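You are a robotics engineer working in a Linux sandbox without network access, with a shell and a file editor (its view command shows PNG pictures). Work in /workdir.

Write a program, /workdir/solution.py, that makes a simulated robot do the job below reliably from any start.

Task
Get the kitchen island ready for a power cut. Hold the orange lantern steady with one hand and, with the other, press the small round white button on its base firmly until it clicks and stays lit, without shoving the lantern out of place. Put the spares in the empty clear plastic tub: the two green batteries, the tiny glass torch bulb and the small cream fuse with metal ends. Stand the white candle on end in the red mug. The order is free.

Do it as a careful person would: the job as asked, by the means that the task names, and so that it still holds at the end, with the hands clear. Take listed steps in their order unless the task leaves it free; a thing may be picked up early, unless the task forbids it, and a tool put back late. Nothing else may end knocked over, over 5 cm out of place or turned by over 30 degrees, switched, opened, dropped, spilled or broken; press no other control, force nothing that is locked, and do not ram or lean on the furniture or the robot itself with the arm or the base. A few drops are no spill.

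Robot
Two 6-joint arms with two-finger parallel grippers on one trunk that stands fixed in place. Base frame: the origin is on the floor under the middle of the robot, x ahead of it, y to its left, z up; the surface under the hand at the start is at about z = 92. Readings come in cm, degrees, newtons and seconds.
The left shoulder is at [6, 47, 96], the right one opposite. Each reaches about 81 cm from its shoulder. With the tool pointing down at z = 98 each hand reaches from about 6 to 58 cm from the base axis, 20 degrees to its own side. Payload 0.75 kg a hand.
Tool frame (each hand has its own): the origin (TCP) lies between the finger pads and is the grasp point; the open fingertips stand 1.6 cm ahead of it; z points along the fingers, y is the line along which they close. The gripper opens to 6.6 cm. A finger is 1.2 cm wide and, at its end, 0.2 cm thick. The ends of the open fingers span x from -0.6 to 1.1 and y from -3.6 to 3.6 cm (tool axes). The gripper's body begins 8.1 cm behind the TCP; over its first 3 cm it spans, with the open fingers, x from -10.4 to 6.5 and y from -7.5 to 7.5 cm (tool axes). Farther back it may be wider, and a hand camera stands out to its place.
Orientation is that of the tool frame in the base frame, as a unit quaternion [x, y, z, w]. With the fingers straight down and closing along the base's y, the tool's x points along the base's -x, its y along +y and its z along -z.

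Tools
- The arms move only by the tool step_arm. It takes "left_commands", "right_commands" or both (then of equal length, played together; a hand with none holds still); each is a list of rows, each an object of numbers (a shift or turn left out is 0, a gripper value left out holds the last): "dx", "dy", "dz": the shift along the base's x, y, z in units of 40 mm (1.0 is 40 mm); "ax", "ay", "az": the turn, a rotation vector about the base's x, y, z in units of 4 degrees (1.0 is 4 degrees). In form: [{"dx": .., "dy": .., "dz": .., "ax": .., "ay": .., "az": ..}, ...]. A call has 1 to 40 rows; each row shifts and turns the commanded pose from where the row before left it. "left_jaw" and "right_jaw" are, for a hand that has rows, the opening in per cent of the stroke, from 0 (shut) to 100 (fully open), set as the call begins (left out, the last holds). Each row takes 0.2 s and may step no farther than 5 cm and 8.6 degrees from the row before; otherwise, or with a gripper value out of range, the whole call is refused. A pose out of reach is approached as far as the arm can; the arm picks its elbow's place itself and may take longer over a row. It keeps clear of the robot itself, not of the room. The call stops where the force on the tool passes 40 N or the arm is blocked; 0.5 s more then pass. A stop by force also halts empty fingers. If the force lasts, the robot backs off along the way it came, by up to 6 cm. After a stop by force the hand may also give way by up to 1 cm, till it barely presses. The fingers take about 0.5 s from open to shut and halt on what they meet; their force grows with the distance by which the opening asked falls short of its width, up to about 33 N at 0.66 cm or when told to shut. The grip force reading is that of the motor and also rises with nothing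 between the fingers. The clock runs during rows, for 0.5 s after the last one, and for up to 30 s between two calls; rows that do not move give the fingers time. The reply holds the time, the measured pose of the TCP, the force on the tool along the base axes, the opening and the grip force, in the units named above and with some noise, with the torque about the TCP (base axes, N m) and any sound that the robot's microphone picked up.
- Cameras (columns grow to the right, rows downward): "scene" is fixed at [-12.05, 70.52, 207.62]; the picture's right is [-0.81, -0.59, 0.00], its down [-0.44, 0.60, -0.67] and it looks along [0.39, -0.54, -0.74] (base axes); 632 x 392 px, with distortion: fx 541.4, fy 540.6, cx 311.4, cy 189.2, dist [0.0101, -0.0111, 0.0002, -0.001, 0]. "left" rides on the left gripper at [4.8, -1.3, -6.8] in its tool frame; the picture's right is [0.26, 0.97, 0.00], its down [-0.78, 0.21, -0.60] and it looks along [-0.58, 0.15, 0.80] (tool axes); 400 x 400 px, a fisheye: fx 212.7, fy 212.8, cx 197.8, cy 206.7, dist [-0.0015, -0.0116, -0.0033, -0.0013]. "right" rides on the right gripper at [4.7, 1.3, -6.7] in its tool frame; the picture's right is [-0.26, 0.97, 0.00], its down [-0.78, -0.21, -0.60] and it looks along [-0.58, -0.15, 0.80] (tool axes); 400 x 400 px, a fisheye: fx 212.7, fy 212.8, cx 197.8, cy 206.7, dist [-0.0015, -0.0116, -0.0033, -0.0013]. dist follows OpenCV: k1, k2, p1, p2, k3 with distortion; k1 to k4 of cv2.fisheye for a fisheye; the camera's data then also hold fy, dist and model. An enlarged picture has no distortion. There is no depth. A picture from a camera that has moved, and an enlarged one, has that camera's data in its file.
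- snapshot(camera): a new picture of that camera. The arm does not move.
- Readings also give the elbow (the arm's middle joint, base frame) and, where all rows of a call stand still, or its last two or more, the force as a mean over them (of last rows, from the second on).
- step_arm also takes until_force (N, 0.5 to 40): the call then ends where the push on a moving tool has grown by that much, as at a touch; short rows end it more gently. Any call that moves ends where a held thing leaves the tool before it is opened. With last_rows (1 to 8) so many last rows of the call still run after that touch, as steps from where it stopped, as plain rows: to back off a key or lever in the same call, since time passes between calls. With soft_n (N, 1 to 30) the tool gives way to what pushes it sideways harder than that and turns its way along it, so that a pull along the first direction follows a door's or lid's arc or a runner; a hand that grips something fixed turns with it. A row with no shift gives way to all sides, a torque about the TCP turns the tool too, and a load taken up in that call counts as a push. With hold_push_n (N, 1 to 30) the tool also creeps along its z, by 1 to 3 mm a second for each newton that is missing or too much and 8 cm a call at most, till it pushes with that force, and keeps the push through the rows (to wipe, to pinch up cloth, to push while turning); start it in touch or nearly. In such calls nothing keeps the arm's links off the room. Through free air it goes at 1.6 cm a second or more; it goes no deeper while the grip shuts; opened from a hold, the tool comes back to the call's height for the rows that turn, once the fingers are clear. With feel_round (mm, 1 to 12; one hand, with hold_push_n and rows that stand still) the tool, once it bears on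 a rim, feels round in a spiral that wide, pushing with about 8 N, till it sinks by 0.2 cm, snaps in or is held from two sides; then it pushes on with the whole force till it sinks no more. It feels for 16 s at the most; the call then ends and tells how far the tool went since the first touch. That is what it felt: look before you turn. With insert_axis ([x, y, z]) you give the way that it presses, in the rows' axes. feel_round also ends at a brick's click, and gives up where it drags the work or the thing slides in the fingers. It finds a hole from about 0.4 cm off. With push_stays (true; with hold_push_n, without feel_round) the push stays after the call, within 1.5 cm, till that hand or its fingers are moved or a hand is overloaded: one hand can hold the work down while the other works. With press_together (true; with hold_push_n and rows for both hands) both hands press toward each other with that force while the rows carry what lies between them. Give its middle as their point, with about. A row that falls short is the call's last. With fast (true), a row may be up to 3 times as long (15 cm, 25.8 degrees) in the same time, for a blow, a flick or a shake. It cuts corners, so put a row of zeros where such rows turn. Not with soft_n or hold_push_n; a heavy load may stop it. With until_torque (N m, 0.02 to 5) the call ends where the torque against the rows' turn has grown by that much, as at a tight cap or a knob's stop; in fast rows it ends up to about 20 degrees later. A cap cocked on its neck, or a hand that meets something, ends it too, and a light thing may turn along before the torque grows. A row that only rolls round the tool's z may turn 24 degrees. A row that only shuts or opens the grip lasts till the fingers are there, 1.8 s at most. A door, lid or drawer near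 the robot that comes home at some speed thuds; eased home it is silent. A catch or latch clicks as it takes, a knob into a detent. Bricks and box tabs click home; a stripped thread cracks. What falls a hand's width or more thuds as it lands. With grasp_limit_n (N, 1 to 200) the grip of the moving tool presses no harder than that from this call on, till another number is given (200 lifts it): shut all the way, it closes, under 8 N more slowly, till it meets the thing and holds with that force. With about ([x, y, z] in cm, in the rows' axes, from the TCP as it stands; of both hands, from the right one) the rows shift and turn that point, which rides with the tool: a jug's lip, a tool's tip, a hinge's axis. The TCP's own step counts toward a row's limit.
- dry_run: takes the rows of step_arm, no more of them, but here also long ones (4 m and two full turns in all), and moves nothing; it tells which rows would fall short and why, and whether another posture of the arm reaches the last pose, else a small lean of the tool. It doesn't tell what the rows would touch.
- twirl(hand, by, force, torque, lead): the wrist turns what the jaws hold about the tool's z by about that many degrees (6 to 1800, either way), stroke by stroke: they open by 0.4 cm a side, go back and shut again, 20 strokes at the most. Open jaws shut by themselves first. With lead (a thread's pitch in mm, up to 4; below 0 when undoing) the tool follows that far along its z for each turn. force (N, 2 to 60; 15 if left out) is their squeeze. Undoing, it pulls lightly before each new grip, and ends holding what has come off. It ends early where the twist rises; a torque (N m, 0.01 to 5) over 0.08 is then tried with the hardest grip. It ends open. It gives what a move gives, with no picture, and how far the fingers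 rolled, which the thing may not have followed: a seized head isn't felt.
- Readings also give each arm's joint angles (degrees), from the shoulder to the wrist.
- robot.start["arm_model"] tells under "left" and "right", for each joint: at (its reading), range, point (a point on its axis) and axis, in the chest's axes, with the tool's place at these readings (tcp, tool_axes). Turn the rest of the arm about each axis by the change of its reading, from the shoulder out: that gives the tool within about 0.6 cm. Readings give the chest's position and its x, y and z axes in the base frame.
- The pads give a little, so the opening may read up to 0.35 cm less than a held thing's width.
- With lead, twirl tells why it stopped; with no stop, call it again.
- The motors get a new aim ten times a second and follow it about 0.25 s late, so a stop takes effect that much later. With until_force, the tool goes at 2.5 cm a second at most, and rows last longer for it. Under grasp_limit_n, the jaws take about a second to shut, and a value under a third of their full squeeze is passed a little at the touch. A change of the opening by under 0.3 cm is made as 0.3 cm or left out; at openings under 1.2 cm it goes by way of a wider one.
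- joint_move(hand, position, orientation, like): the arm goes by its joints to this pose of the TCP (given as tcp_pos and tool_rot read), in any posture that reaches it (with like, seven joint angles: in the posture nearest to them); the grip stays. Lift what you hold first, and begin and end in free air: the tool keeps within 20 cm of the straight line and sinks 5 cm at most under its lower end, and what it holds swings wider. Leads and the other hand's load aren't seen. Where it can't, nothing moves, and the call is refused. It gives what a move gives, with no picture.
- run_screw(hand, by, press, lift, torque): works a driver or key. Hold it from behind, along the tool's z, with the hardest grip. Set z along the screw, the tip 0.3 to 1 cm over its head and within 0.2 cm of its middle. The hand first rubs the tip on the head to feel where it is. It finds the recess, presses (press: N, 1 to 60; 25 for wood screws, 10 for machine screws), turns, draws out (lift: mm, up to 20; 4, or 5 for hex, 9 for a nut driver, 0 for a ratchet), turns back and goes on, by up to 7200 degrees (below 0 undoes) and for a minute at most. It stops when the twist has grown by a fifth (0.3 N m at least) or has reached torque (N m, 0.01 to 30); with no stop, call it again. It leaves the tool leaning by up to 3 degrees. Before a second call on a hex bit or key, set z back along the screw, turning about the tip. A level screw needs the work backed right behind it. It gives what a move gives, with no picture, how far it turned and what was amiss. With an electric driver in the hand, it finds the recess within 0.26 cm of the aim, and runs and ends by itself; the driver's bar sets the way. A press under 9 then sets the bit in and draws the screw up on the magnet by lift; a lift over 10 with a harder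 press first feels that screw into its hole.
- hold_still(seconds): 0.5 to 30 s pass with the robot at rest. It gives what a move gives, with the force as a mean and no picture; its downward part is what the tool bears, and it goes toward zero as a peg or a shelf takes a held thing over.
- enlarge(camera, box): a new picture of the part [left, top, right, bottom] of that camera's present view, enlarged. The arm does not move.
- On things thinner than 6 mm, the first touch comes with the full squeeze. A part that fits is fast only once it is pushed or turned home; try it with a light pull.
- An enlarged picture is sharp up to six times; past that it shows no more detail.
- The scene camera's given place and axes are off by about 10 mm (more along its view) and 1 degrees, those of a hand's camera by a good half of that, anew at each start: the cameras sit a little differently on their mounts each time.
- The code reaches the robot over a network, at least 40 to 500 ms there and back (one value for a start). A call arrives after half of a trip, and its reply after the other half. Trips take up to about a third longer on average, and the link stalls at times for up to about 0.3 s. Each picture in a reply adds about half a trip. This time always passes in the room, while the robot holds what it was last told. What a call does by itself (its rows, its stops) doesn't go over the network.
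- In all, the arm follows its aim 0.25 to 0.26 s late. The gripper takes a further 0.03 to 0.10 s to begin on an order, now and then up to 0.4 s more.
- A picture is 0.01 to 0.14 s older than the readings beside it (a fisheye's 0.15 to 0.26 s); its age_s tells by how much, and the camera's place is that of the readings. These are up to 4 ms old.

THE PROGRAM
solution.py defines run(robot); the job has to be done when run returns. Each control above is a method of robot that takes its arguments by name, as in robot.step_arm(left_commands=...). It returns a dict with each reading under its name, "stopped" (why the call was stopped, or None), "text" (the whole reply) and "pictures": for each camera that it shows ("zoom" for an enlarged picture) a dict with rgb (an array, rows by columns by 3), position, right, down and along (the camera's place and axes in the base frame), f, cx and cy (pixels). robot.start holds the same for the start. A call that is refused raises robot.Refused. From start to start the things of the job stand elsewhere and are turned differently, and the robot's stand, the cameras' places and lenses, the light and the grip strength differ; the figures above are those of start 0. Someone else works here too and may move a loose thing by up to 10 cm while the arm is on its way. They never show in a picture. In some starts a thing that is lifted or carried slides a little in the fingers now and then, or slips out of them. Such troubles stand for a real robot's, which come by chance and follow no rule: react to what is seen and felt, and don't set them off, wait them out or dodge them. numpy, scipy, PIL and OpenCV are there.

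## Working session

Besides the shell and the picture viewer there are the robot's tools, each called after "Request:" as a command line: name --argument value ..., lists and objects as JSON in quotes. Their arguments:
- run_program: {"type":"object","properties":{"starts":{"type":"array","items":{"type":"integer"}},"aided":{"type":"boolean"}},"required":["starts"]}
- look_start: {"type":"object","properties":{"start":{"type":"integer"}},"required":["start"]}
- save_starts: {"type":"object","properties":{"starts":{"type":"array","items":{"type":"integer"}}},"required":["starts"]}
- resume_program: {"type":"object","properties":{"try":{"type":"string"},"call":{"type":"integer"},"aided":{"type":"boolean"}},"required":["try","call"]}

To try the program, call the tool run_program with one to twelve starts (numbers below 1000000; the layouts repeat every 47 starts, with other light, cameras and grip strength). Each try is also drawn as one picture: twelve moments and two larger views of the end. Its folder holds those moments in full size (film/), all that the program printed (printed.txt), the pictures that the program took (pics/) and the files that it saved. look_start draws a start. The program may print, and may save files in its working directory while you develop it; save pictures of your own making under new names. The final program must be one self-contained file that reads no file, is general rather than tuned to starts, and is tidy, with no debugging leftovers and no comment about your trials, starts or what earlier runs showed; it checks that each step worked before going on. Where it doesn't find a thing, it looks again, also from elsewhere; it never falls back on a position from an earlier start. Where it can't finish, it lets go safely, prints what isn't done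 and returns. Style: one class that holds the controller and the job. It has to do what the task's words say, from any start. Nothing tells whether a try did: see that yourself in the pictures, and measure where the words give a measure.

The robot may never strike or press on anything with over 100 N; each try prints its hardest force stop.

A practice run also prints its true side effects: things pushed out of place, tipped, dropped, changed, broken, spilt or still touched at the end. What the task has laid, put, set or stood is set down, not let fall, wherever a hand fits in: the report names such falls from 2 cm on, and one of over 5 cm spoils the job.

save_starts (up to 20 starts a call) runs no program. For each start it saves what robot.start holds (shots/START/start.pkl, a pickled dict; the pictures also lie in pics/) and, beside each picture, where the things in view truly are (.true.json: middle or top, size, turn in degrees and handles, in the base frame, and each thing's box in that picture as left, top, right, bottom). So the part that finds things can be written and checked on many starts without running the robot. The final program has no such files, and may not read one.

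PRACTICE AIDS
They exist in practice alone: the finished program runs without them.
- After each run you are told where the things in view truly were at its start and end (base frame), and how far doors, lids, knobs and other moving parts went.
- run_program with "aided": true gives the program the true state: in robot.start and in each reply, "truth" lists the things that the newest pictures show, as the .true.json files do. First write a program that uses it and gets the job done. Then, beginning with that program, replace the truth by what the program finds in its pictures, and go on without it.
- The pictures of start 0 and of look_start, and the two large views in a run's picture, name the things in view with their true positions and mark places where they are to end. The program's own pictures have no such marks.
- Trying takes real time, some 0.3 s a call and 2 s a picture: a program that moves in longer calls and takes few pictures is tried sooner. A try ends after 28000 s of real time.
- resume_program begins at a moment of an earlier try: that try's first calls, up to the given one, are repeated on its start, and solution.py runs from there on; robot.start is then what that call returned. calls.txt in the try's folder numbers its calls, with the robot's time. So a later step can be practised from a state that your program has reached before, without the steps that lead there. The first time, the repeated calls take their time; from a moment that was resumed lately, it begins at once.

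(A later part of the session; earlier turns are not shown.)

```bash
cd /workdir; cat src/40_ctrl.py
```

```text
# ----------------------------------------------------------------- the job

class PowerCutJob:
    """Drives both arms, keeps track of the things and does the job."""

    def __init__(self, robot):
        self.robot, self.reply = robot, robot.start
        self.random = np.random.default_rng(0)
        self.arms = [make_arm(name, robot.start) for name in ("left", "right")]
        for arm in self.arms:
            camera, (tcp, tool) = make_view(robot.start["pictures"][arm.name]), self.read_pose(arm)
            arm.lens, arm.lens_axes = (camera.position - tcp) @ tool, tool.T @ camera.axes
        self.scene_error = np.zeros(6)
        self.chart = np.zeros(CHART_SHAPE, np.float32)
        self.edge = WORK_LOW[0]
        self.things, self.last_seen, self.vain_searches, self.let_go = [], {}, [], None
        self.lantern_place, self.misses, self.clicked = None, 0, False

    # -- readings

    def call(self, control, **arguments):
        reply = getattr(self.robot, control)(**arguments)
        if "left_tcp_pos" in reply:
            self.reply = reply
        return reply

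    def other(self, arm):
        return self.arms[arm is self.arms[0]]

    def width(self, arm):
        return self.reply[f"{arm.name}_width"]

    def read_pose(self, arm):
        return (np.array(self.reply[f"{arm.name}_tcp_pos"]),
                Rotation.from_quat(self.reply[f"{arm.name}_tool_rot"]).as_matrix())

    def read_joints(self, arm, pose=None):
        """The motors' angles, refined by the tool's pose, which reads more finely."""
        q = np.array(self.reply[f"{arm.name}_joint angles"])[arm.joints] * arm.sense
        fine = inverse(arm, *(pose or self.read_pose(arm)), np.sign(q[4]))
        return fine if np.abs(fine - q).max() < 1.0 else q

    def joints(self, arm):
        return self.read_joints(arm) + arm.offsets

    def pose(self, arm, q=None):
        """The best estimate of the tool's true pose."""
        tcp, tool = forward(arm, self.joints(arm) if q is None else q)
        return tcp + arm.slip[:3], turn(arm.slip[3:]) @ tool

    def solve(self, arm, tcp, tool, branch):
        return inverse(arm, tcp - arm.slip[:3], turn(-arm.slip[3:]) @ tool, branch)

    # -- moving

    def send(self, arm, aims, rest=1, **options):
        """Leads the aim through some joint angles, the first of which it is at."""
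        tcp, tool = forward(arm, np.array(aims))
        steps = np.hstack([np.diff(tcp, axis=0), turn_between(tool[:-1], tool[1:])]) if len(aims) > 1 else []
        rows = []
        for step in steps:
            parts = int(max(length(step[:3]) / 4.8, length(step[3:]) / 8.3)) + 1
            rows += [dict(zip(("dx", "dy", "dz", "ax", "ay", "az"), (step / 4 / parts).tolist()))] * parts
        rows += [{"dx": 0.0}] * rest
        for first in range(0, len(rows), 40):
            reply = self.call("step_arm", **{f"{arm.name}_commands": rows[first:first + 40]}, **options)
            if reply["stopped"]:
                for each in self.arms:      # a stop puts the aims where the arms are
                    each.burden, each.way = np.zeros(3), np.zeros(6)
                    each.aim = self.aim_for(each, self.joints(each))
                raise Setback(f"the {arm.name} arm was stopped: {reply['stopped']}")
        return reply

    def aim_for(self, arm, q):
        """The aim that brings the soft joints to a posture, against their friction and the arm's burden."""
        return q - arm.offsets + trail(arm, q, arm.way) + joint_torques(arm, q, arm.burden) / STIFFNESS

    def drive(self, arm, path, pace=2.8, **options):
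        """Follows a path of joint angles through free air at some cm a row."""
        last = turned = self.joints(arm)
        aims = [self.aim_for(arm, last)]
        for goal in path:
            tcp, tool = forward(arm, np.linspace(last, goal, 9))
            extent = max(length(np.diff(tcp, axis=0)).sum(), length(turn_between(tool[:-1], tool[1:])).sum() / 2.4,
                         np.abs(goal - last).max() / 2.8)
            for q in np.linspace(last, goal, int(extent / pace) + 2)[1:]:
                clear = np.abs(q - turned) > 0.08
                arm.way, turned = np.where(clear, np.sign(q - turned), arm.way), np.where(clear, q, turned)
                aims.append(self.aim_for(arm, q))
            last = goal
        self.send(arm, aims, **options)
        arm.aim = self.aim_for(arm, self.joints(arm))

    def calibrate_friction(self, arm):
        """Rocks all joints a little and sets the leads by the motion that is lost on turning back."""
        middle, lost = self.joints(arm), []
        for way in (1, -1, 1):
            goal = middle + way * np.array([1.2, -1.8, 2.0, 2.0, 2.0, 2.0])
            self.drive(arm, [goal], pace=0.7)
            lost.append((goal - self.joints(arm)) / (trail(arm, middle, arm.way) - trail(arm, middle, -arm.way)))
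        arm.friction = np.clip(0.9 * arm.friction * (1 + np.mean(lost[1:], axis=0)), 0.2, 1.6)

    def shift_aim(self, arm, aim):
        """Moves an arm's aim, whether or not the joints can follow."""
        aims, arm.aim = np.linspace(arm.aim, aim, 4), aim
        return self.send(arm, aims, rest=2)

    def bear(self, arm, force, q):
        """Makes the fingertips exert a force on what they touch, at a posture. It stops short if the strain reads high."""
        change = joint_torques(arm, q, force - arm.burden)
        arm.way = np.where(np.abs(change) > 0.02, np.sign(change), arm.way)
        for arm.burden in np.linspace(arm.burden, force, 2 + int(length(force - arm.burden) / 5) * force.any())[1:]:
            if length(self.shift_aim(arm, self.aim_for(arm, q))[f"{arm.name}_mean force"]) > 24:
                break

    def line(self, arm, q, tcp, tool, count=None):
        """Joint angles along the straight way from a posture to a tool pose."""
        start, facing = self.pose(arm, q)
        swing = turn_between(facing, tool)
        count = count or int(max(length(tcp - start), length(swing) / 3)) + 1
        share = np.linspace(0, 1, count + 1)[1:, None]
        return self.solve(arm, start + share * (tcp - start), turn(share * swing) @ facing, np.sign(q[4]))

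    def glide(self, arm, tcp, tool, within=0.4, pace=1.0):
        """Moves the tool straight to a pose, leg by leg, and corrects what the soft joints leave over."""
        owed = np.zeros(6)
        for _ in range(len(self.line(arm, self.joints(arm), tcp, tool)) // 3 + 3):
            here = self.joints(arm)
            path = self.line(arm, here, tcp, tool)[:4]
            if np.abs(np.diff(np.vstack([here, path]), axis=0)).max() > 25:
                raise Setback(f"the {arm.name} arm cannot move straight there")
            self.drive(arm, path, pace)
            (reached, facing), owed = self.pose(arm), owed + path[-1] - self.joints(arm)
            if length(reached - self.pose(arm, self.joints(arm) + owed)[0]) > 1.8:
                self.send(arm, [arm.aim + owed, arm.aim])
                raise Setback(f"something is in the {arm.name} hand's way")
            if length(reached - tcp) < within and length(turn_between(facing, tool)) < 8 * within:
                break

    def withdraw(self, arm):
        """Takes a hand back out the way it went in, at the second try if need be."""
        way_out, arm.way_out = arm.way_out, None
        if way_out:
            try:
                self.glide(arm, *way_out, within=0.8)
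            except Setback:
                self.glide(arm, *way_out, within=0.8)

    def set_jaw(self, arm, opening, force=200):
        """Opens or shuts a gripper and gives the width it comes to."""
        self.send(arm, [self.joints(arm)], rest=6 if force < 200 else 3, grasp_limit_n=force,
                  **{f"{arm.name}_jaw": float(np.clip(100 * opening / STROKE, 0, 100))})
        arm.opening = self.width(arm)
        return arm.opening

    # -- planning

    def solids(self, arm, without=()):
        """All that an arm has to keep clear of, but for the worktop."""
        other = self.other(arm)
        return arm_solids(other, self.joints(other)) + [MAST] + self.standing(without)

    def standing(self, without=()):
        """The solids that stand on the worktop."""
        back = back_of_worktop(self.edge)
        for thing in self.things:
            if thing.kind != "lantern" and thing.centre[0] > self.edge + FREE_DEPTH - 5:
                back = eased(back, thing.centre + 4 * UP, 6)
        return [back] + [solid for thing in self.besides(without) for solid in thing_solids(thing)]

    def besides(self, without):
        return [thing for thing in self.things if not any(thing is left_out for left_out in without)]

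    def gaps(self, arm, q, solids, opening=None):
        """The gaps that postures leave to each of the solids, to the worktop and to the arm itself.

        The hand counts as it is, or as empty if an opening is given. Its fingertips may near the worktop.
        """
        load = arm.held.spheres if arm.held and opening is None else None
        centres, radii = arm_spheres(arm, q, arm.opening if opening is None else opening, load)
        surface = eased(worktop, forward(arm, q)[0][..., None, :])
        return np.array([clearance(centres, radii, [solid]) for solid in solids + [surface]]
                        + [own_gap(arm, q, centres, radii) + 1.5])

    def gap(self, arm, q, solids, opening=None):
        return self.gaps(arm, q, solids, opening).min(0)

    def route(self, arm, goal, margin=2.5):
        """A clear path of straight legs in joint space, or None. Near its ends it may be as tight as they are."""
        start, solids = self.joints(arm), self.solids(arm)
        ends = np.array([start, goal])
        end_tcps, end_gaps = forward(arm, ends)[0], self.gaps(arm, ends, solids)

        def clear(a, b):
            q = np.linspace(a, b, int(np.abs(b - a).max() / 2.5) + 3)
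            tcp = forward(arm, q)[0]
            away = length(tcp[:, None] - end_tcps)
            allowed = np.minimum(margin, (end_gaps[:, None] - 0.3 + 0.12 * away).min(2))
            needed = np.maximum(allowed.min(0), np.minimum(allowed, 0.8))
            inward = np.minimum(self.edge + 4 if arm.held else 10, (end_tcps[:, 0] - 2 + 0.1 * away).min(1))
            upward = np.minimum(TOP + 11, (end_tcps[:, 2] - 1.5 + 0.15 * away).min(1))
            return (tcp[:, 0] > inward).all() and (tcp[:, 2] > upward).all() and (self.gaps(arm, q, solids) > needed).all()

        def apart(a, b):
            return length(JOINT_WEIGHTS * (a - b))

        def link(paths, via):
            nearest = sorted(paths[1:], key=lambda path: apart(path[-1], via))[:2]
            return next((path + [via] for path in paths[:1] + nearest if clear(path[-1], via)), None)

        if clear(start, goal):
            return [goal]
        outward, homeward = [[start]], [[goal]]
        for spread in (12, 25, 8, 45):
            share = np.clip(self.random.uniform(-0.2, 1.2, (500, 1)), 0, 1)
            vias = start + share * (goal - start) + self.random.normal(0, spread, (500, 6)) / JOINT_WEIGHTS
            vias = vias[comfort(arm, vias) > 0]
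            vias = vias[self.gap(arm, vias, solids) > margin]
            for via in vias[np.argsort(apart(vias, start) + apart(vias, goal))][:50]:
                out, back = link(outward, via), link(homeward, via)
                if out and back:
                    return out[1:] + back[-2::-1]
                outward, homeward = outward + [out] * bool(out), homeward + [back] * bool(back)
        return None

    def travel(self, arm, goal, path=None):
        """Moves an arm to a posture by a clear way."""
        path = path or self.route(arm, goal)
        if path is None:
            raise Setback(f"the {arm.name} arm has no clear way")
        self.drive(arm, path)
        if np.abs(self.joints(arm) - goal).max() > 8:
            motor = goal - arm.offsets
            tcp, tool = forward(arm, motor)
            self.call("joint_move", hand=arm.name, position=tcp.tolist(),
                      orientation=Rotation.from_matrix(tool).as_quat().tolist(),
                      like=np.insert(motor * arm.sense, 2, 0).tolist())

    def postures(self, arm, tcp, tool):
        """For each tool pose, the more comfortable of the wrist's two postures, and its comfort."""
        both = np.array([self.solve(arm, tcp, tool, branch) for branch in (1, -1)])
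        ease = comfort(arm, both)
        bent_down = (ease[0] > 3) & (np.abs(both[0, ..., 3]) < 125) | (ease[0] >= ease[1])
        return np.where(bent_down[..., None], both[0], both[1]), np.where(bent_down, ease[0], ease[1])

    def reach_costs(self, arm, tcp, tool, back, strength=0.0):
        """The postures on the straight way to tool poses from a little back, and what their joint angles cost.

        With strength, a bent elbow is worth more: a stretched arm cannot tell force from friction.
        """
        q = self.postures(arm, tcp, tool)[0]
        way = np.array([q] + [self.solve(arm, tcp + share * back, tool, np.sign(q[:, 4])) for share in (0.2, 0.55, 1)])
        ease = np.where(np.abs(np.diff(way, axis=0)).max((0, 2)) < 25, comfort(arm, way).min(0), -1)
        costs = 1.5 * np.exp(-np.abs(ease) / 5) + strength * np.exp((40 - q[:, 2]) / 12) + 0.5 * (q[:, 4] < 0)
        return way, np.where(ease > 0, costs, np.inf)

    def with_gaps(self, arm, way, costs, solids, opening, most=1500):
        """Adds what the closeness of the solids costs. Only some of the cheaper ways are checked and stay in."""
        tried = np.argsort(costs + 2 * self.random.gumbel(size=len(costs)))[:min(most, np.isfinite(costs).sum())]
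        gap = np.zeros(len(costs))
        gap[tried] = np.inf
        for q in way:
            tried = tried[gap[tried] > 0.25]
            gap[tried] = np.minimum(gap[tried], self.gap(arm, q[tried], solids, opening))
        return np.where(gap > 0.25, costs + 5 * np.exp(-np.abs(gap) / 0.7), np.inf)

    def rest_posture(self, arm):
        """The folded posture that hides least of the worktop from the scene camera."""
        swings = np.sign(arm.shoulder[1]) * np.arange(-15, 91, 15)
        postures = np.array([[swing, -35, 95, 0, 100, 0] for swing in swings], float)
        camera = self.robot.start["pictures"]["scene"]["position"]
        rays = unit(plane_grid(WORK_LOW, (WORK_HIGH - WORK_LOW).astype(int) // 4, cell=4).reshape(-1, 3) - camera)
        centres, radii = arm_spheres(arm, postures, STROKE)
        miss = length(np.cross((centres - camera)[:, :, None], rays)) - radii[:, None]
        return postures[np.argmin((miss < 2).any(1).sum(1) + np.abs(swings) / 15)]

    def park(self, arm):
        """Folds an arm away, unless it holds something."""
        goal = self.rest_posture(arm)
        if not arm.held and np.abs(self.joints(arm) - goal).max() > 12:
            self.travel(arm, goal)
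```

```bash
cd /workdir; cat src/80_lantern.py src/90_main.py src/99_run.py
```

```text
    # -- the lantern

    def plan_press(self, lantern, count=30000):
        """The cheapest way to hold the lantern, at some pose, with one hand and press its button with the other."""
        others = self.standing([self.known("lantern")]) + [MAST]
        body, plans = thing_solids(lantern), []
        for presser in self.arms:
            holder = self.other(presser)
            tcp, tool, cost = presses(lantern, self.random, count)
            way, reach = self.reach_costs(presser, tcp, tool, 5 * heading(lantern.yaw - 90), strength=6)
            solids = others + [eased(part, on(lantern, BUTTON)) for part in body]
            cost = self.with_gaps(presser, way, cost + reach, solids, 0, most=count // 6)
            best = cost.argmin()
            if np.isfinite(cost[best]):
                presser_solids = [solid for q in way[[0, -1], best] for solid in arm_solids(presser, q)]
                holds = self.rate_grasps(holder, lantern, others + body + presser_solids, strength=3, count=2000)
                if len(holds.cost):
                    plans.append(SimpleNamespace(presser=presser, tool=tool[best], posture=way[-1, best],
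                                                 grasp=among(holds, holds.cost.argmin()), cost=cost[best] + holds.cost.min()))
        return cheapest(plans)

    def plan_shift(self, lantern, goal):
        """The cheapest clear way for the lantern to a pose: the poses along it, where it may rest, and its lift.

        It needs no lift for a turn, which can take it a little way too.
        """
        solids = self.standing([lantern]) + [lambda p: p[..., 0] - self.edge + 8]
        shift, swing, plans = goal.centre - lantern.centre, wrap(goal.yaw - lantern.yaw), []
        for swing in (swing, swing - 360 * np.sign(swing))[:1 + (abs(swing) > 100)]:
            share = np.linspace(0, 1, int(max(length(shift), abs(swing) / 6)) + 2)
            centres, yaws = lantern.centre + share[:, None] * shift, lantern.yaw + share * swing
            rooms = {lift: room_for("lantern", centres + 0.8 * lift * UP, about(2, yaws), solids) for lift in (0, 2, 7)}
            needed = min(1.0, rooms[0][0] - 0.2, rooms[0][-1] - 0.2)
            plans += [SimpleNamespace(centres=centres, yaws=yaws, rests=rooms[0] > needed, lift=lift,
                                      cost=abs(swing) / 90 + 0.8 * length(shift) + 1.5 * lift)
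                      for lift in rooms if rooms[lift].min() > needed and (lift or length(shift) < 0.8 + abs(swing) / 40)]
        return cheapest(plans)

    def pressing_pose(self, lantern):
        """The pose, as near to its own as may be, at which the lantern can be held and its button reached."""
        plan = self.plan_press(lantern)
        best, least = lantern, plan.cost - 5 + 3 * self.misses if plan else np.inf
        distances = np.r_[np.zeros(40), np.sort(self.random.uniform(1, 22, 1200))]
        yaws = np.r_[np.linspace(0, 360, 40, endpoint=False), self.random.uniform(0, 360, 1200)]
        centres = (self.lantern_place or lantern).centre + distances[:, None] * heading(self.random.uniform(0, 360, len(yaws)))
        reaches = np.array([length(centres + 10 * heading(yaws - 90) - arm.shoulder) for arm in self.arms])
        holds = np.array([length(centres - arm.shoulder) for arm in self.arms[::-1]])
        room = room_for("lantern", centres, about(2, yaws), self.standing([lantern]))
        likely = (room > 1) & (centres[:, 0] > self.edge + 6.5) & ((reaches < 76) & (holds < 74)).any(0)
        for i in np.flatnonzero(likely):
            if 0.8 * distances[i] + 3 > least:
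                break
            goal = make_thing("lantern", centres[i], yaws[i])
            shift = self.plan_shift(lantern, goal)
            plan = shift and shift.cost + 2.5 < least and self.plan_press(goal, 2400)
            if plan and plan.cost + shift.cost < least and self.can_follow(lantern, shift):
                best, least = goal, plan.cost + shift.cost
        return best

    def can_follow(self, lantern, shift):
        """Whether the arms can take the lantern all along a way, in one stroke or several."""
        first = 0
        while first < len(shift.yaws) - 1:
            stroke = cheapest(self.plan_stroke(arm, lantern, shift, first) for arm in self.arms)
            if stroke is None:
                return False
            first = stroke.last
        return True

    def plan_stroke(self, arm, lantern, shift, first=0):
        """The grasp with which an arm takes the lantern farthest and most easily along its way, from a step of it on."""
        solids, count = self.solids(arm, [lantern]), len(shift.yaws)
        start = make_thing("lantern", shift.centres[first], shift.yaws[first])
        grasp = self.rate_grasps(arm, start, solids + thing_solids(start), count=2500)
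        q, going = grasp.way[:, 0], np.arange(len(grasp.cost))
        strain, costs = np.zeros(len(going)), np.full((count, len(going)), np.inf)
        for step in range(first, count):
            facing = about(2, shift.yaws[step])
            tcp, tool = shift.centres[step] + grasp.tcp[going] @ facing.T, facing @ grasp.tool[going]
            lifted, down, away = (self.solve(arm, tcp + offset, tool, np.sign(q[:, 4]))
                                  for offset in (shift.lift * UP, 0, grasp.back[going] @ facing.T))
            able = (comfort(arm, lifted) > 0) & (lifted[:, 2] - arm.crook > 34) & (np.abs(lifted - q).max(1) < 25)
            able[able] = self.gap(arm, lifted[able], solids, GRIPS["lantern"][1]) > 1.5
            strain[going] = np.maximum(strain[going], np.exp((62 + 25 * (shift.lift > 0) - lifted[:, 2]) / 12))
            ends = going[able & (np.minimum(comfort(arm, down), comfort(arm, away)) > 0) & shift.rests[step] & (step > first)]
            costs[step, ends] = (5 + grasp.cost[ends] + 6 * grasp.tool[ends, 2, 1] ** 2 + strain[ends]) / (step - first + 1e-3)
            q, going = lifted[able], going[able]
        costs[-1] *= 0.7
        if not np.isfinite(costs).any():
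            return None
        last, best = np.unravel_index(costs.argmin(), costs.shape)
        return SimpleNamespace(arm=arm, grasp=among(grasp, best), last=last, cost=costs[last, best])

    def see_lantern(self):
        """Follows the lantern with the scene camera. Its score tells how well it shows."""
        lantern = self.obtain("lantern")
        view = self.overview(lantern)
        found = settle(settle(lantern, [view], 1.5, self.random), [view], 0.5, self.random)
        anew = self.detect("lantern", [view], lantern.centre, without=[lantern])
        if anew and anew.score > found.score + 0.07:
            found = anew
        if found.score > ENOUGH["lantern"]:
            lantern.centre, lantern.yaw = found.centre, found.yaw
        lantern.score = found.score
        return lantern

    def take_handle(self, arm, lantern, grasp):
        """Grips the lantern's handle, and gives the lantern's pose as that hand sees it."""
        planned = lantern.centre
        self.approach(arm, lantern, grasp)
        if length(self.see_lantern().centre - planned) > 1.5:
            raise Setback("the lantern has been moved")
        seen = settle(lantern, [self.glance(arm)], 0.5, self.random, free_height=True)
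        if max(lantern.score, 1.4 * seen.score) < ENOUGH["lantern"]:
            raise Setback("the lantern does not show where it was")
        if length(seen.centre - lantern.centre) > 1.3:
            seen = lantern
        self.lantern_place = self.lantern_place or make_thing("lantern", lantern.centre, lantern.yaw)
        self.close_in(arm, seen, grasp)
        self.grip(arm, lantern, grasp)
        return seen

    def move_lantern(self, goal, within):
        """Brings the lantern by its handle to within some cm of a pose, in as many strokes as it takes."""
        for _ in range(8):
            lantern = self.see_lantern()
            if length(goal.centre - lantern.centre) < within and abs(wrap(goal.yaw - lantern.yaw)) < 6 * within:
                return lantern
            shift = self.plan_shift(lantern, goal)
            stroke = shift and cheapest(self.plan_stroke(arm, lantern, shift) for arm in self.arms)
            if not stroke:
                raise Setback("there is no way to move the lantern")
            self.stroke(lantern, shift, stroke)
        raise Setback("the lantern does not come to its place")

    def stroke(self, lantern, shift, stroke):
        """Takes up most of the lantern's weight, moves it some steps along its way and lets go of it."""
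        arm, steps = stroke.arm, slice(stroke.last + 1)
        lever = about(2, self.take_handle(arm, lantern, stroke.grasp).yaw) @ stroke.grasp.tcp
        (tcp, tool), turns = self.pose(arm), about(2, shift.yaws[steps] - shift.yaws[0])
        tcps = tcp - lever + turns @ lever + shift.centres[steps] - shift.centres[0] + shift.lift * UP
        self.bear(arm, RELIEF * UP, self.joints(arm))
        if shift.lift:
            self.glide(arm, tcps[0], tool, pace=0.4)
        self.drive(arm, self.solve(arm, tcps, turns @ tool, np.sign(self.joints(arm)[4]))[1:], pace=0.4 if shift.lift else 0.9)
        if shift.lift:
            self.glide(arm, tcps[-1] + (1.2 - shift.lift) * UP, turns[-1] @ tool, within=0.3, pace=0.4)
        self.check_grip(arm)
        self.let_go_of_handle(arm)
        self.park(arm)

    def let_go_of_handle(self, arm):
        """Rests the lantern on the worktop where it is and takes the hand away."""
        grasp, (tcp, tool) = arm.held.grasp, self.pose(arm)
        rest = np.r_[tcp[:2], self.pose(arm, arm.held.posture)[0][2]]
        if tcp[2] > rest[2] + 0.3:
            self.drive(arm, self.line(arm, self.joints(arm), rest, tool), pace=0.4)
        self.bear(arm, np.zeros(3), self.joints(arm))
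        tcp, tool = self.pose(arm)
        arm.way_out = tcp + tool @ grasp.tool.T @ grasp.back, tool
        self.release(arm, GRIPS["lantern"][1])
        self.withdraw(arm)

    def find_button(self, arm, lantern, tool):
        """Brings a shut hand close before the button, locating that from two views on the way."""
        button, views = make_thing("button", lantern.centre, lantern.yaw), []
        inward = heading(lantern.yaw + 90)
        for back, spread in ((2.2, 0.9), (1.5, 0.5)):
            views.append(self.glance(arm))
            button = settle(button, views, spread, self.random, free_height=True)
            if button.score < ENOUGH["button"]:
                raise Setback("the button does not show")
            tcp = on(button, BUTTON) - touch_points(tool, inward)
            arm.way_out = tcp - 5 * inward, tool
            self.glide(arm, tcp - back * inward, tool, within=0.25)
        return tcp, inward

    def push_button(self, arm, tcp, inward):
        """Feeds a fingertip forward until the button clicks, presses it home and eases off again."""
        tool, holder = self.pose(arm)[1], self.other(arm)
        for back in (1.0, 0.5):
            self.drive(arm, self.line(arm, self.joints(arm), tcp - back * inward, tool), pace=0.5)
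        pushed, gained, hardest, deepest = 0.0, 1.0, 24.0, 1.4
        while pushed < hardest:
            q, (here, facing) = self.joints(arm), self.pose(arm)
            depth = (here - tcp) @ inward
            aside = here - tcp - depth * inward
            if length(aside) > 0.8 or depth > deepest:
                break
            step = self.solve(arm, here - 0.4 * aside + 0.2 * (gained > 0.06) * inward, facing, np.sign(q[4])) - q
            if gained <= 0.06:
                step, pushed = step + joint_torques(arm, q, 2 * inward) / STIFFNESS, pushed + 2
            if pushed > 10 and not self.clicked:
                self.bear(holder, holder.burden - 2 * UP, holder.held.posture)
            heard = self.shift_aim(arm, arm.aim + step).get("heard")
            gained = (self.pose(arm)[0] - here) @ inward
            if "click" in str(heard) and not self.clicked:
                self.clicked, hardest, deepest = True, pushed + 8, depth + gained + 0.3
        self.shift_aim(arm, self.aim_for(arm, self.joints(arm)))

    def light_lantern(self):
        """Holds the lantern down by its handle and presses its button with the other hand."""
        if self.clicked:
            return
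        lantern = self.move_lantern(self.pressing_pose(self.see_lantern()), within=1.6)
        plan = self.plan_press(lantern)
        if plan is None:
            raise Setback("the hands cannot reach both handle and button")
        presser, holder = plan.presser, self.other(plan.presser)
        self.set_jaw(presser, 0)
        self.take_handle(holder, lantern, plan.grasp)
        self.misses += 1
        self.travel(presser, plan.posture)
        self.bear(holder, -12 * UP, holder.held.posture)
        self.push_button(presser, *self.find_button(presser, lantern, plan.tool))
        self.withdraw(presser)
        self.let_go_of_handle(holder)
        if not self.clicked:
            raise Setback("the button did not click")

    def restore_lantern(self):
        """Puts the lantern back as it stood, if it had to be turned or moved."""
        if self.lantern_place:
            self.move_lantern(self.lantern_place, within=1.0)

    # -- the job as a whole

    def recover(self):
        """Brings the hands clear of the things and the empty ones to rest, and looks for things that have moved."""
        self.call("hold_still", seconds=1.0)
        for arm in sorted(self.arms, key=lambda arm: arm.held is not None):
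            self.check_grip(arm)
            if arm.held and arm.held.thing.kind == "lantern":
                self.let_go_of_handle(arm)
            self.withdraw(arm)
        for arm in self.arms:
            self.park(arm)
        self.review()

    def attempt(self, step, *arguments, tries=7):
        """Carries out a step, afresh after each setback, and tells whether it worked."""
        for _ in range(tries):
            try:
                if self.things:
                    self.recover()
                step(*arguments)
                return True
            except Exception as trouble:
                self.report(trouble)
        return False

    def report(self, trouble):
        print(f"Setback: {trouble}.")

    def run(self):
        """Does the whole job, comes back once to the steps that failed, and prints what is not done."""
        steps = {"put the fuse in the tub": (self.deliver, "fuse", "tub"),
                 "put the bulb in the tub": (self.deliver, "bulb", "tub"),
                 "put one battery in the tub": (self.deliver, "battery", "tub"),
                 "put the other battery in the tub": (self.deliver, "battery", "tub", 2),
                 "stand the candle in the mug": (self.deliver, "candle", "mug"),
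                 "light the lantern": (self.light_lantern,)}
        undone = list(steps)
        if self.attempt(self.survey, tries=3):
            for name in 2 * undone:
                if name in undone and self.attempt(*steps[name]):
                    undone.remove(name)
                elif name in undone and not self.attempt(self.unload):
                    break
            for name, step in (("put the lantern back as it stood", self.restore_lantern), ("clear the hands", self.unload)):
                if not self.attempt(step):
                    undone.append(name)
        print("Not done: " + "; ".join(undone) + "." if undone else "The job is done.")


def run(robot):
    PowerCutJob(robot).run()
```

```bash
cd /workdir; cat src/70_carry.py
```

```text
    # -- picking and placing

    def tub_places(self, kind, tub, facings):
        """Random poses for a spare in the tub, what each costs and the way up from it.

        The less room a pose leaves for batteries that are yet to come, the more it costs.
        """
        small, solids, count = kind in SMALL, self.standing()[1:], len(facings)
        drop = 0.35 * small + 3.5 * self.random.random(count) ** 3
        facings = facings @ turn(small * self.random.normal(0, 10, (count, 3)))
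        centres, radii = thing_spheres(kind)
        centres = centres @ np.swapaxes(facings, 1, 2)
        lowest = (centres[..., 2] - radii).min(1) if small else 0
        origins = on(tub, np.c_[self.random.uniform(-4, 4, (count, 2)), TUB_FLOOR + drop - lowest])
        room, below = (room_for(kind, origins - fall * UP, facings, solids) for fall in (0, drop[:, None]))
        costs = (1.3 if small else 2) * drop + 3 * (drop > 1.6) + 4 * np.exp(-np.maximum(below, -0.8) / 0.5)
        if not any(thing.kind.endswith("battery") for thing in self.contents("tub")):
            spots = on(tub, plane_grid([-3.2, -3.2], (9, 9), TUB_FLOOR - TOP, 0.8).reshape(-1, 3))
            spots = spots[room_for("battery", spots, np.eye(3), solids) > 0.3]
            apart = np.min([length((origins + centre)[:, None, :2] - spots[:, :2]) for centre in centres.swapaxes(0, 1)], axis=0)
            left = ramp(apart - radii[0] - GRIPS["battery"][0] / 2, 0.3, 1.3).sum(1)
            costs += 15 * (1 - left / (len(spots) + 1)) if small else 12 * np.exp(-left / 4)
        return origins, facings, np.where(room > 0.25, costs, np.inf), (TUB_HEIGHT + 2.5 - drop[:, None]) * UP

    def mug_places(self, kind, mug, facings):
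        """Poses for the candle on its foot in the mug, what each costs and the way up from it."""
        facings = facings @ about(1, -90)
        origins = mug.centre + MUG_FLOOR * UP - facings @ SHAPES[kind][0][0]
        return origins, facings, np.zeros(len(facings)), np.tile(10.5 * UP, (len(facings), 1))

    def worktop_places(self, kind, worktop, facings):
        """Random poses on the free worktop, what each costs and the way up from it."""
        origins = self.random.uniform([self.edge + 8, -45, TOP], [self.edge + 22, 45, TOP], (len(facings), 3))
        room = room_for(kind, origins, facings, self.standing() + [lambda p: p[..., 0] - self.edge + 1])
        costs = 6 * np.exp(-np.abs(room) / 3) + np.maximum(length(origins - worktop.centre) - 45, 0) / 2
        return origins, facings, np.where(room > 2, costs, np.inf), np.tile(7 * UP, (len(facings), 1))

    def rate_grasps(self, arm, thing, solids, strength=0.0, count=4000):
        """The possible ones of some random grasps, in the thing's own frame, with their ways in and their costs."""
        tcp, tool, cost = grasps(thing.kind, self.random, count)
        back, facing = 7 * unit(UP - tool[:, 2, 1, None] * tool[..., 1] - tool[..., 2]), about(2, thing.yaw)
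        way, reach = self.reach_costs(arm, on(thing, tcp), facing @ tool, back @ facing.T, strength)
        cost = self.with_gaps(arm, way, cost + reach, solids, GRIPS[thing.kind][1], most=max(1500, count // 3))
        return among(SimpleNamespace(tcp=tcp, tool=tool, back=back, way=way.swapaxes(0, 1), cost=cost), np.isfinite(cost))

    def plan_place(self, arm, thing, grasp, target, count=40000):
        """The cheapest way to set a thing down with one of some grasps: in the tub, in the mug or on the worktop."""
        if not len(grasp.cost):
            return None
        grasp = among(grasp, np.arange(count) % len(grasp.cost))
        places = {"tub": self.tub_places, "mug": self.mug_places, "worktop": self.worktop_places}[target.kind]
        outstretched = bearing(target.centre - arm.shoulder) - bearing(grasp.tool[..., 2])
        facings = about(2, self.random.normal(outstretched, self.random.choice([25, 140], count)))
        origin, facing, cost, back = places(thing.kind, target, facings)
        cost = cost + sum(6 * np.exp(-(length(origin - tried) / 2.5) ** 2) for tried in (arm.held.tried if arm.held else []))
        tcp, tool = origin + np.einsum("nij,nj->ni", facing, grasp.tcp), facing @ grasp.tool
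        way, reach = self.reach_costs(arm, tcp, tool, back)
        cost = self.with_gaps(arm, way, grasp.cost + cost + reach + effort(grasp.way[:, -1], way[-1]),
                              self.solids(arm, [thing]), GRIPS[thing.kind][0] + 1, most=count // 5)
        best = cost.argmin()
        return SimpleNamespace(arm=arm, grasp=among(grasp, best), origin=origin[best], facing=facing[best], tcp=tcp[best],
                               tool=tool[best], back=back[best], posture=way[-1, best], cost=cost[best])

    def approach(self, arm, thing, grasp):
        """Opens the fingers for a thing and brings them to where the way in to a grasp begins."""
        self.park(self.other(arm))
        if abs(self.width(arm) - GRIPS[thing.kind][1]) > 0.3:
            self.set_jaw(arm, GRIPS[thing.kind][1])
        self.travel(arm, grasp.way[-1])

    def close_in(self, arm, thing, grasp, short=0.0):
        """Moves along the way in to a grasp, up to a share of it short of its end."""
        tool = about(2, thing.yaw) @ grasp.tool
        arm.way_out = on(thing, grasp.tcp + grasp.back), tool
        self.glide(arm, on(thing, grasp.tcp + short * grasp.back), tool, 0.4 if short else 0.2)

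    def grip(self, arm, thing, grasp):
        """Shuts the fingers on a thing. It is a setback if they do not come to its width."""
        width, opening, force = GRIPS[thing.kind]
        if not -0.5 < self.set_jaw(arm, 0, force) - width < 0.4:
            self.set_jaw(arm, opening)
            raise Setback(f"the grip on the {thing.kind} failed")
        arm.held = SimpleNamespace(thing=thing, grasp=grasp, width=arm.opening, posture=self.joints(arm),
                                   spheres=np.zeros((0, 4)), tried=[])

    def check_grip(self, arm):
        """It is a setback if the fingers have lost what they held."""
        if arm.held and self.width(arm) < 0.55 * arm.held.width:
            thing, arm.held = arm.held.thing, None
            self.set_jaw(arm, GRIPS[thing.kind][1])
            if thing.kind == "lantern":
                self.bear(arm, np.zeros(3), self.joints(arm))
            else:
                thing.centre, self.let_go = at_height(self.pose(arm)[0], 0), thing
                self.forget(thing)
            raise Setback(f"the {thing.kind} has slipped out of the {arm.name} hand")

    def lower(self, arm, tcp, tool, beyond):
        """Lowers a load to a pose, or up to some cm beyond it, until it is felt to rest. Gives its height above the pose."""
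        self.glide(arm, tcp + 0.9 * UP, tool, within=0.25)
        (here, tool), lag = self.pose(arm), 0
        while lag < 0.3 and here[2] > tcp[2] - beyond + 0.1:
            goal = here - min(0.45, here[2] - tcp[2] + beyond) * UP
            self.drive(arm, self.line(arm, self.joints(arm), goal, tool), pace=0.5)
            here, tool = self.pose(arm)
            lag = max(lag + here[2] - goal[2] - 0.1, 0)
        self.check_grip(arm)
        return here[2] - tcp[2]

    def release(self, arm, opening):
        """Lets go of the held thing where it is, and notes its pose."""
        (tcp, tool), thing, grasp = self.pose(arm), arm.held.thing, arm.held.grasp
        facing = tool @ grasp.tool.T
        thing.centre, thing.yaw = at_height(tcp - facing @ grasp.tcp, 0), bearing(facing[:, 0])
        self.set_jaw(arm, opening)
        arm.held, self.things = None, self.besides([thing]) + [thing]

    def put(self, arm, target):
        """Sets the held thing down at a target, and tells whether there was a way to."""
        thing, grasp, tried = arm.held.thing, among(arm.held.grasp, None), arm.held.tried
        grasp.way, inside = self.joints(arm)[None, None], target.kind != "worktop"
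        place = cheapest([self.plan_place(arm, thing, grasp, target)])
        if place is None or inside and len(tried) > 2:
            return False
        self.travel(arm, place.posture)
        view, planned = self.snap(arm), target.centre
        if inside:
            self.confirm(target, [view, self.overview(target)])
        tcp = place.tcp + target.centre - planned
        self.check_grip(arm)
        self.glide(arm, tcp + place.back, place.tool, within=0.7)
        arm.way_out = tcp + place.back, place.tool
        tried.append(place.origin)
        if self.lower(arm, tcp, place.tool, {"candle": 0.9, "battery": 0.2}.get(thing.kind, 0)) > 0.8 and len(tried) == 1:
            raise Setback(f"the {thing.kind} comes to rest too high")
        self.release(arm, STROKE if target.kind == "mug" else GRIPS[thing.kind][0] + 1)
        if inside:
            thing.home, self.let_go = True, thing
        if target.kind == "mug":
            thing.kind, thing.centre = "standing candle", target.centre
        self.withdraw(arm)
        return True

    def pick(self, thing, targets):
        """Takes a thing up so that it can be set down at the first possible one of some targets."""
        if thing.kind == "candle":
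            self.find_wick(thing)
        for target in targets:
            for count in (4000, 40000):
                plan = cheapest(self.plan_place(arm, thing, self.rate_grasps(arm, thing, self.solids(arm), count=count), target)
                                for arm in self.arms)
                if plan:
                    return self.take(plan.arm, thing, plan.grasp)
        raise Setback(f"no hand can take the {thing.kind}")

    def take(self, arm, thing, grasp):
        """Closes in on a thing, checking its place on the way, grips it and lifts it."""
        self.approach(arm, thing, grasp)
        for short in (0.45, 0):
            self.confirm(thing, [self.snap(arm)])
            self.close_in(arm, thing, grasp, short)
        self.grip(arm, thing, grasp)
        centres, radii = thing_spheres(thing.kind)
        arm.held.spheres, self.things = np.c_[(centres - grasp.tcp) @ grasp.tool, radii], self.besides([thing])
        self.withdraw(arm)
        self.check_grip(arm)
        return arm

    def deliver(self, kind, container, count=1):
        """Sees to it that a container holds count things of a kind.

        A thing goes by way of the worktop if it needs another grip or the other arm.
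        """
        container = self.obtain(container)
        self.check_delivery(container)
        while sum(thing.kind.endswith(kind) for thing in self.contents(container.kind)) < count:
            nearby = worktop_before(min(self.arms, key=lambda arm: length(arm.shoulder - container.centre)))
            arm = next((arm for arm in self.arms if arm.held), None) or self.pick(self.obtain(kind), [container, nearby])
            if not self.put(arm, container):
                self.put(arm, nearby)
                raise Setback(f"the {kind} has to be gripped anew")
            self.check_delivery(container)

    def look_into(self, container):
        """Views of a container from a hand above it and from the scene camera. Corrects its pose by them."""
        arm = min(self.arms, key=lambda arm: length(self.pose(arm)[0] - container.centre))
        above = self.look_at(arm, container.centre + 4 * UP, 18, slant=20, without=[container] + self.contents(container.kind))
        self.park(arm)
        views = [view for view in (above, self.overview(container)) if view]
        self.confirm(container, views)
        return views

    def shows_inside(self, thing, container, views):
        """Whether views show a thing in a container. Notes where it has come to rest."""
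        found = self.sight("standing candle" if container.kind == "mug" else thing.kind, views, container.centre,
                           reach=4.8 if container.kind == "tub" else 2.8, without=[thing, container])
        if found:
            thing.kind, thing.centre, thing.yaw = found.kind, found.centre, found.yaw
        return bool(found)

    def check_delivery(self, container):
        """Looks for the thing that last left a hand, if that was at a container.

        One that slipped has to show inside. One that was set down inside may be hidden, but must not show outside.
        """
        thing = self.let_go
        if thing and length(thing.centre - container.centre) < 12:
            views = self.look_into(container)
            self.let_go = None
            if self.shows_inside(thing, container, views):
                thing.home, self.things = True, self.besides([thing]) + [thing]
            elif thing.home:
                stray = self.sight(thing.kind.split()[-1], views, container.centre)
                if stray and stray.score > 1.2 * ENOUGH[stray.kind]:
                    self.things = self.besides([thing]) + [stray]
                    raise Setback(f"the {stray.kind} lies beside the {container.kind}")
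            for other in self.contents(container.kind):
                if other is not thing:
                    self.shows_inside(other, container, views)
        self.let_go = None

    def unload(self):
        """Sets down on the worktop whatever the hands still hold."""
        for arm in self.arms:
            if arm.held and not self.put(arm, worktop_before(arm)):
                raise Setback(f"there is no room for the {arm.held.thing.kind}")
```

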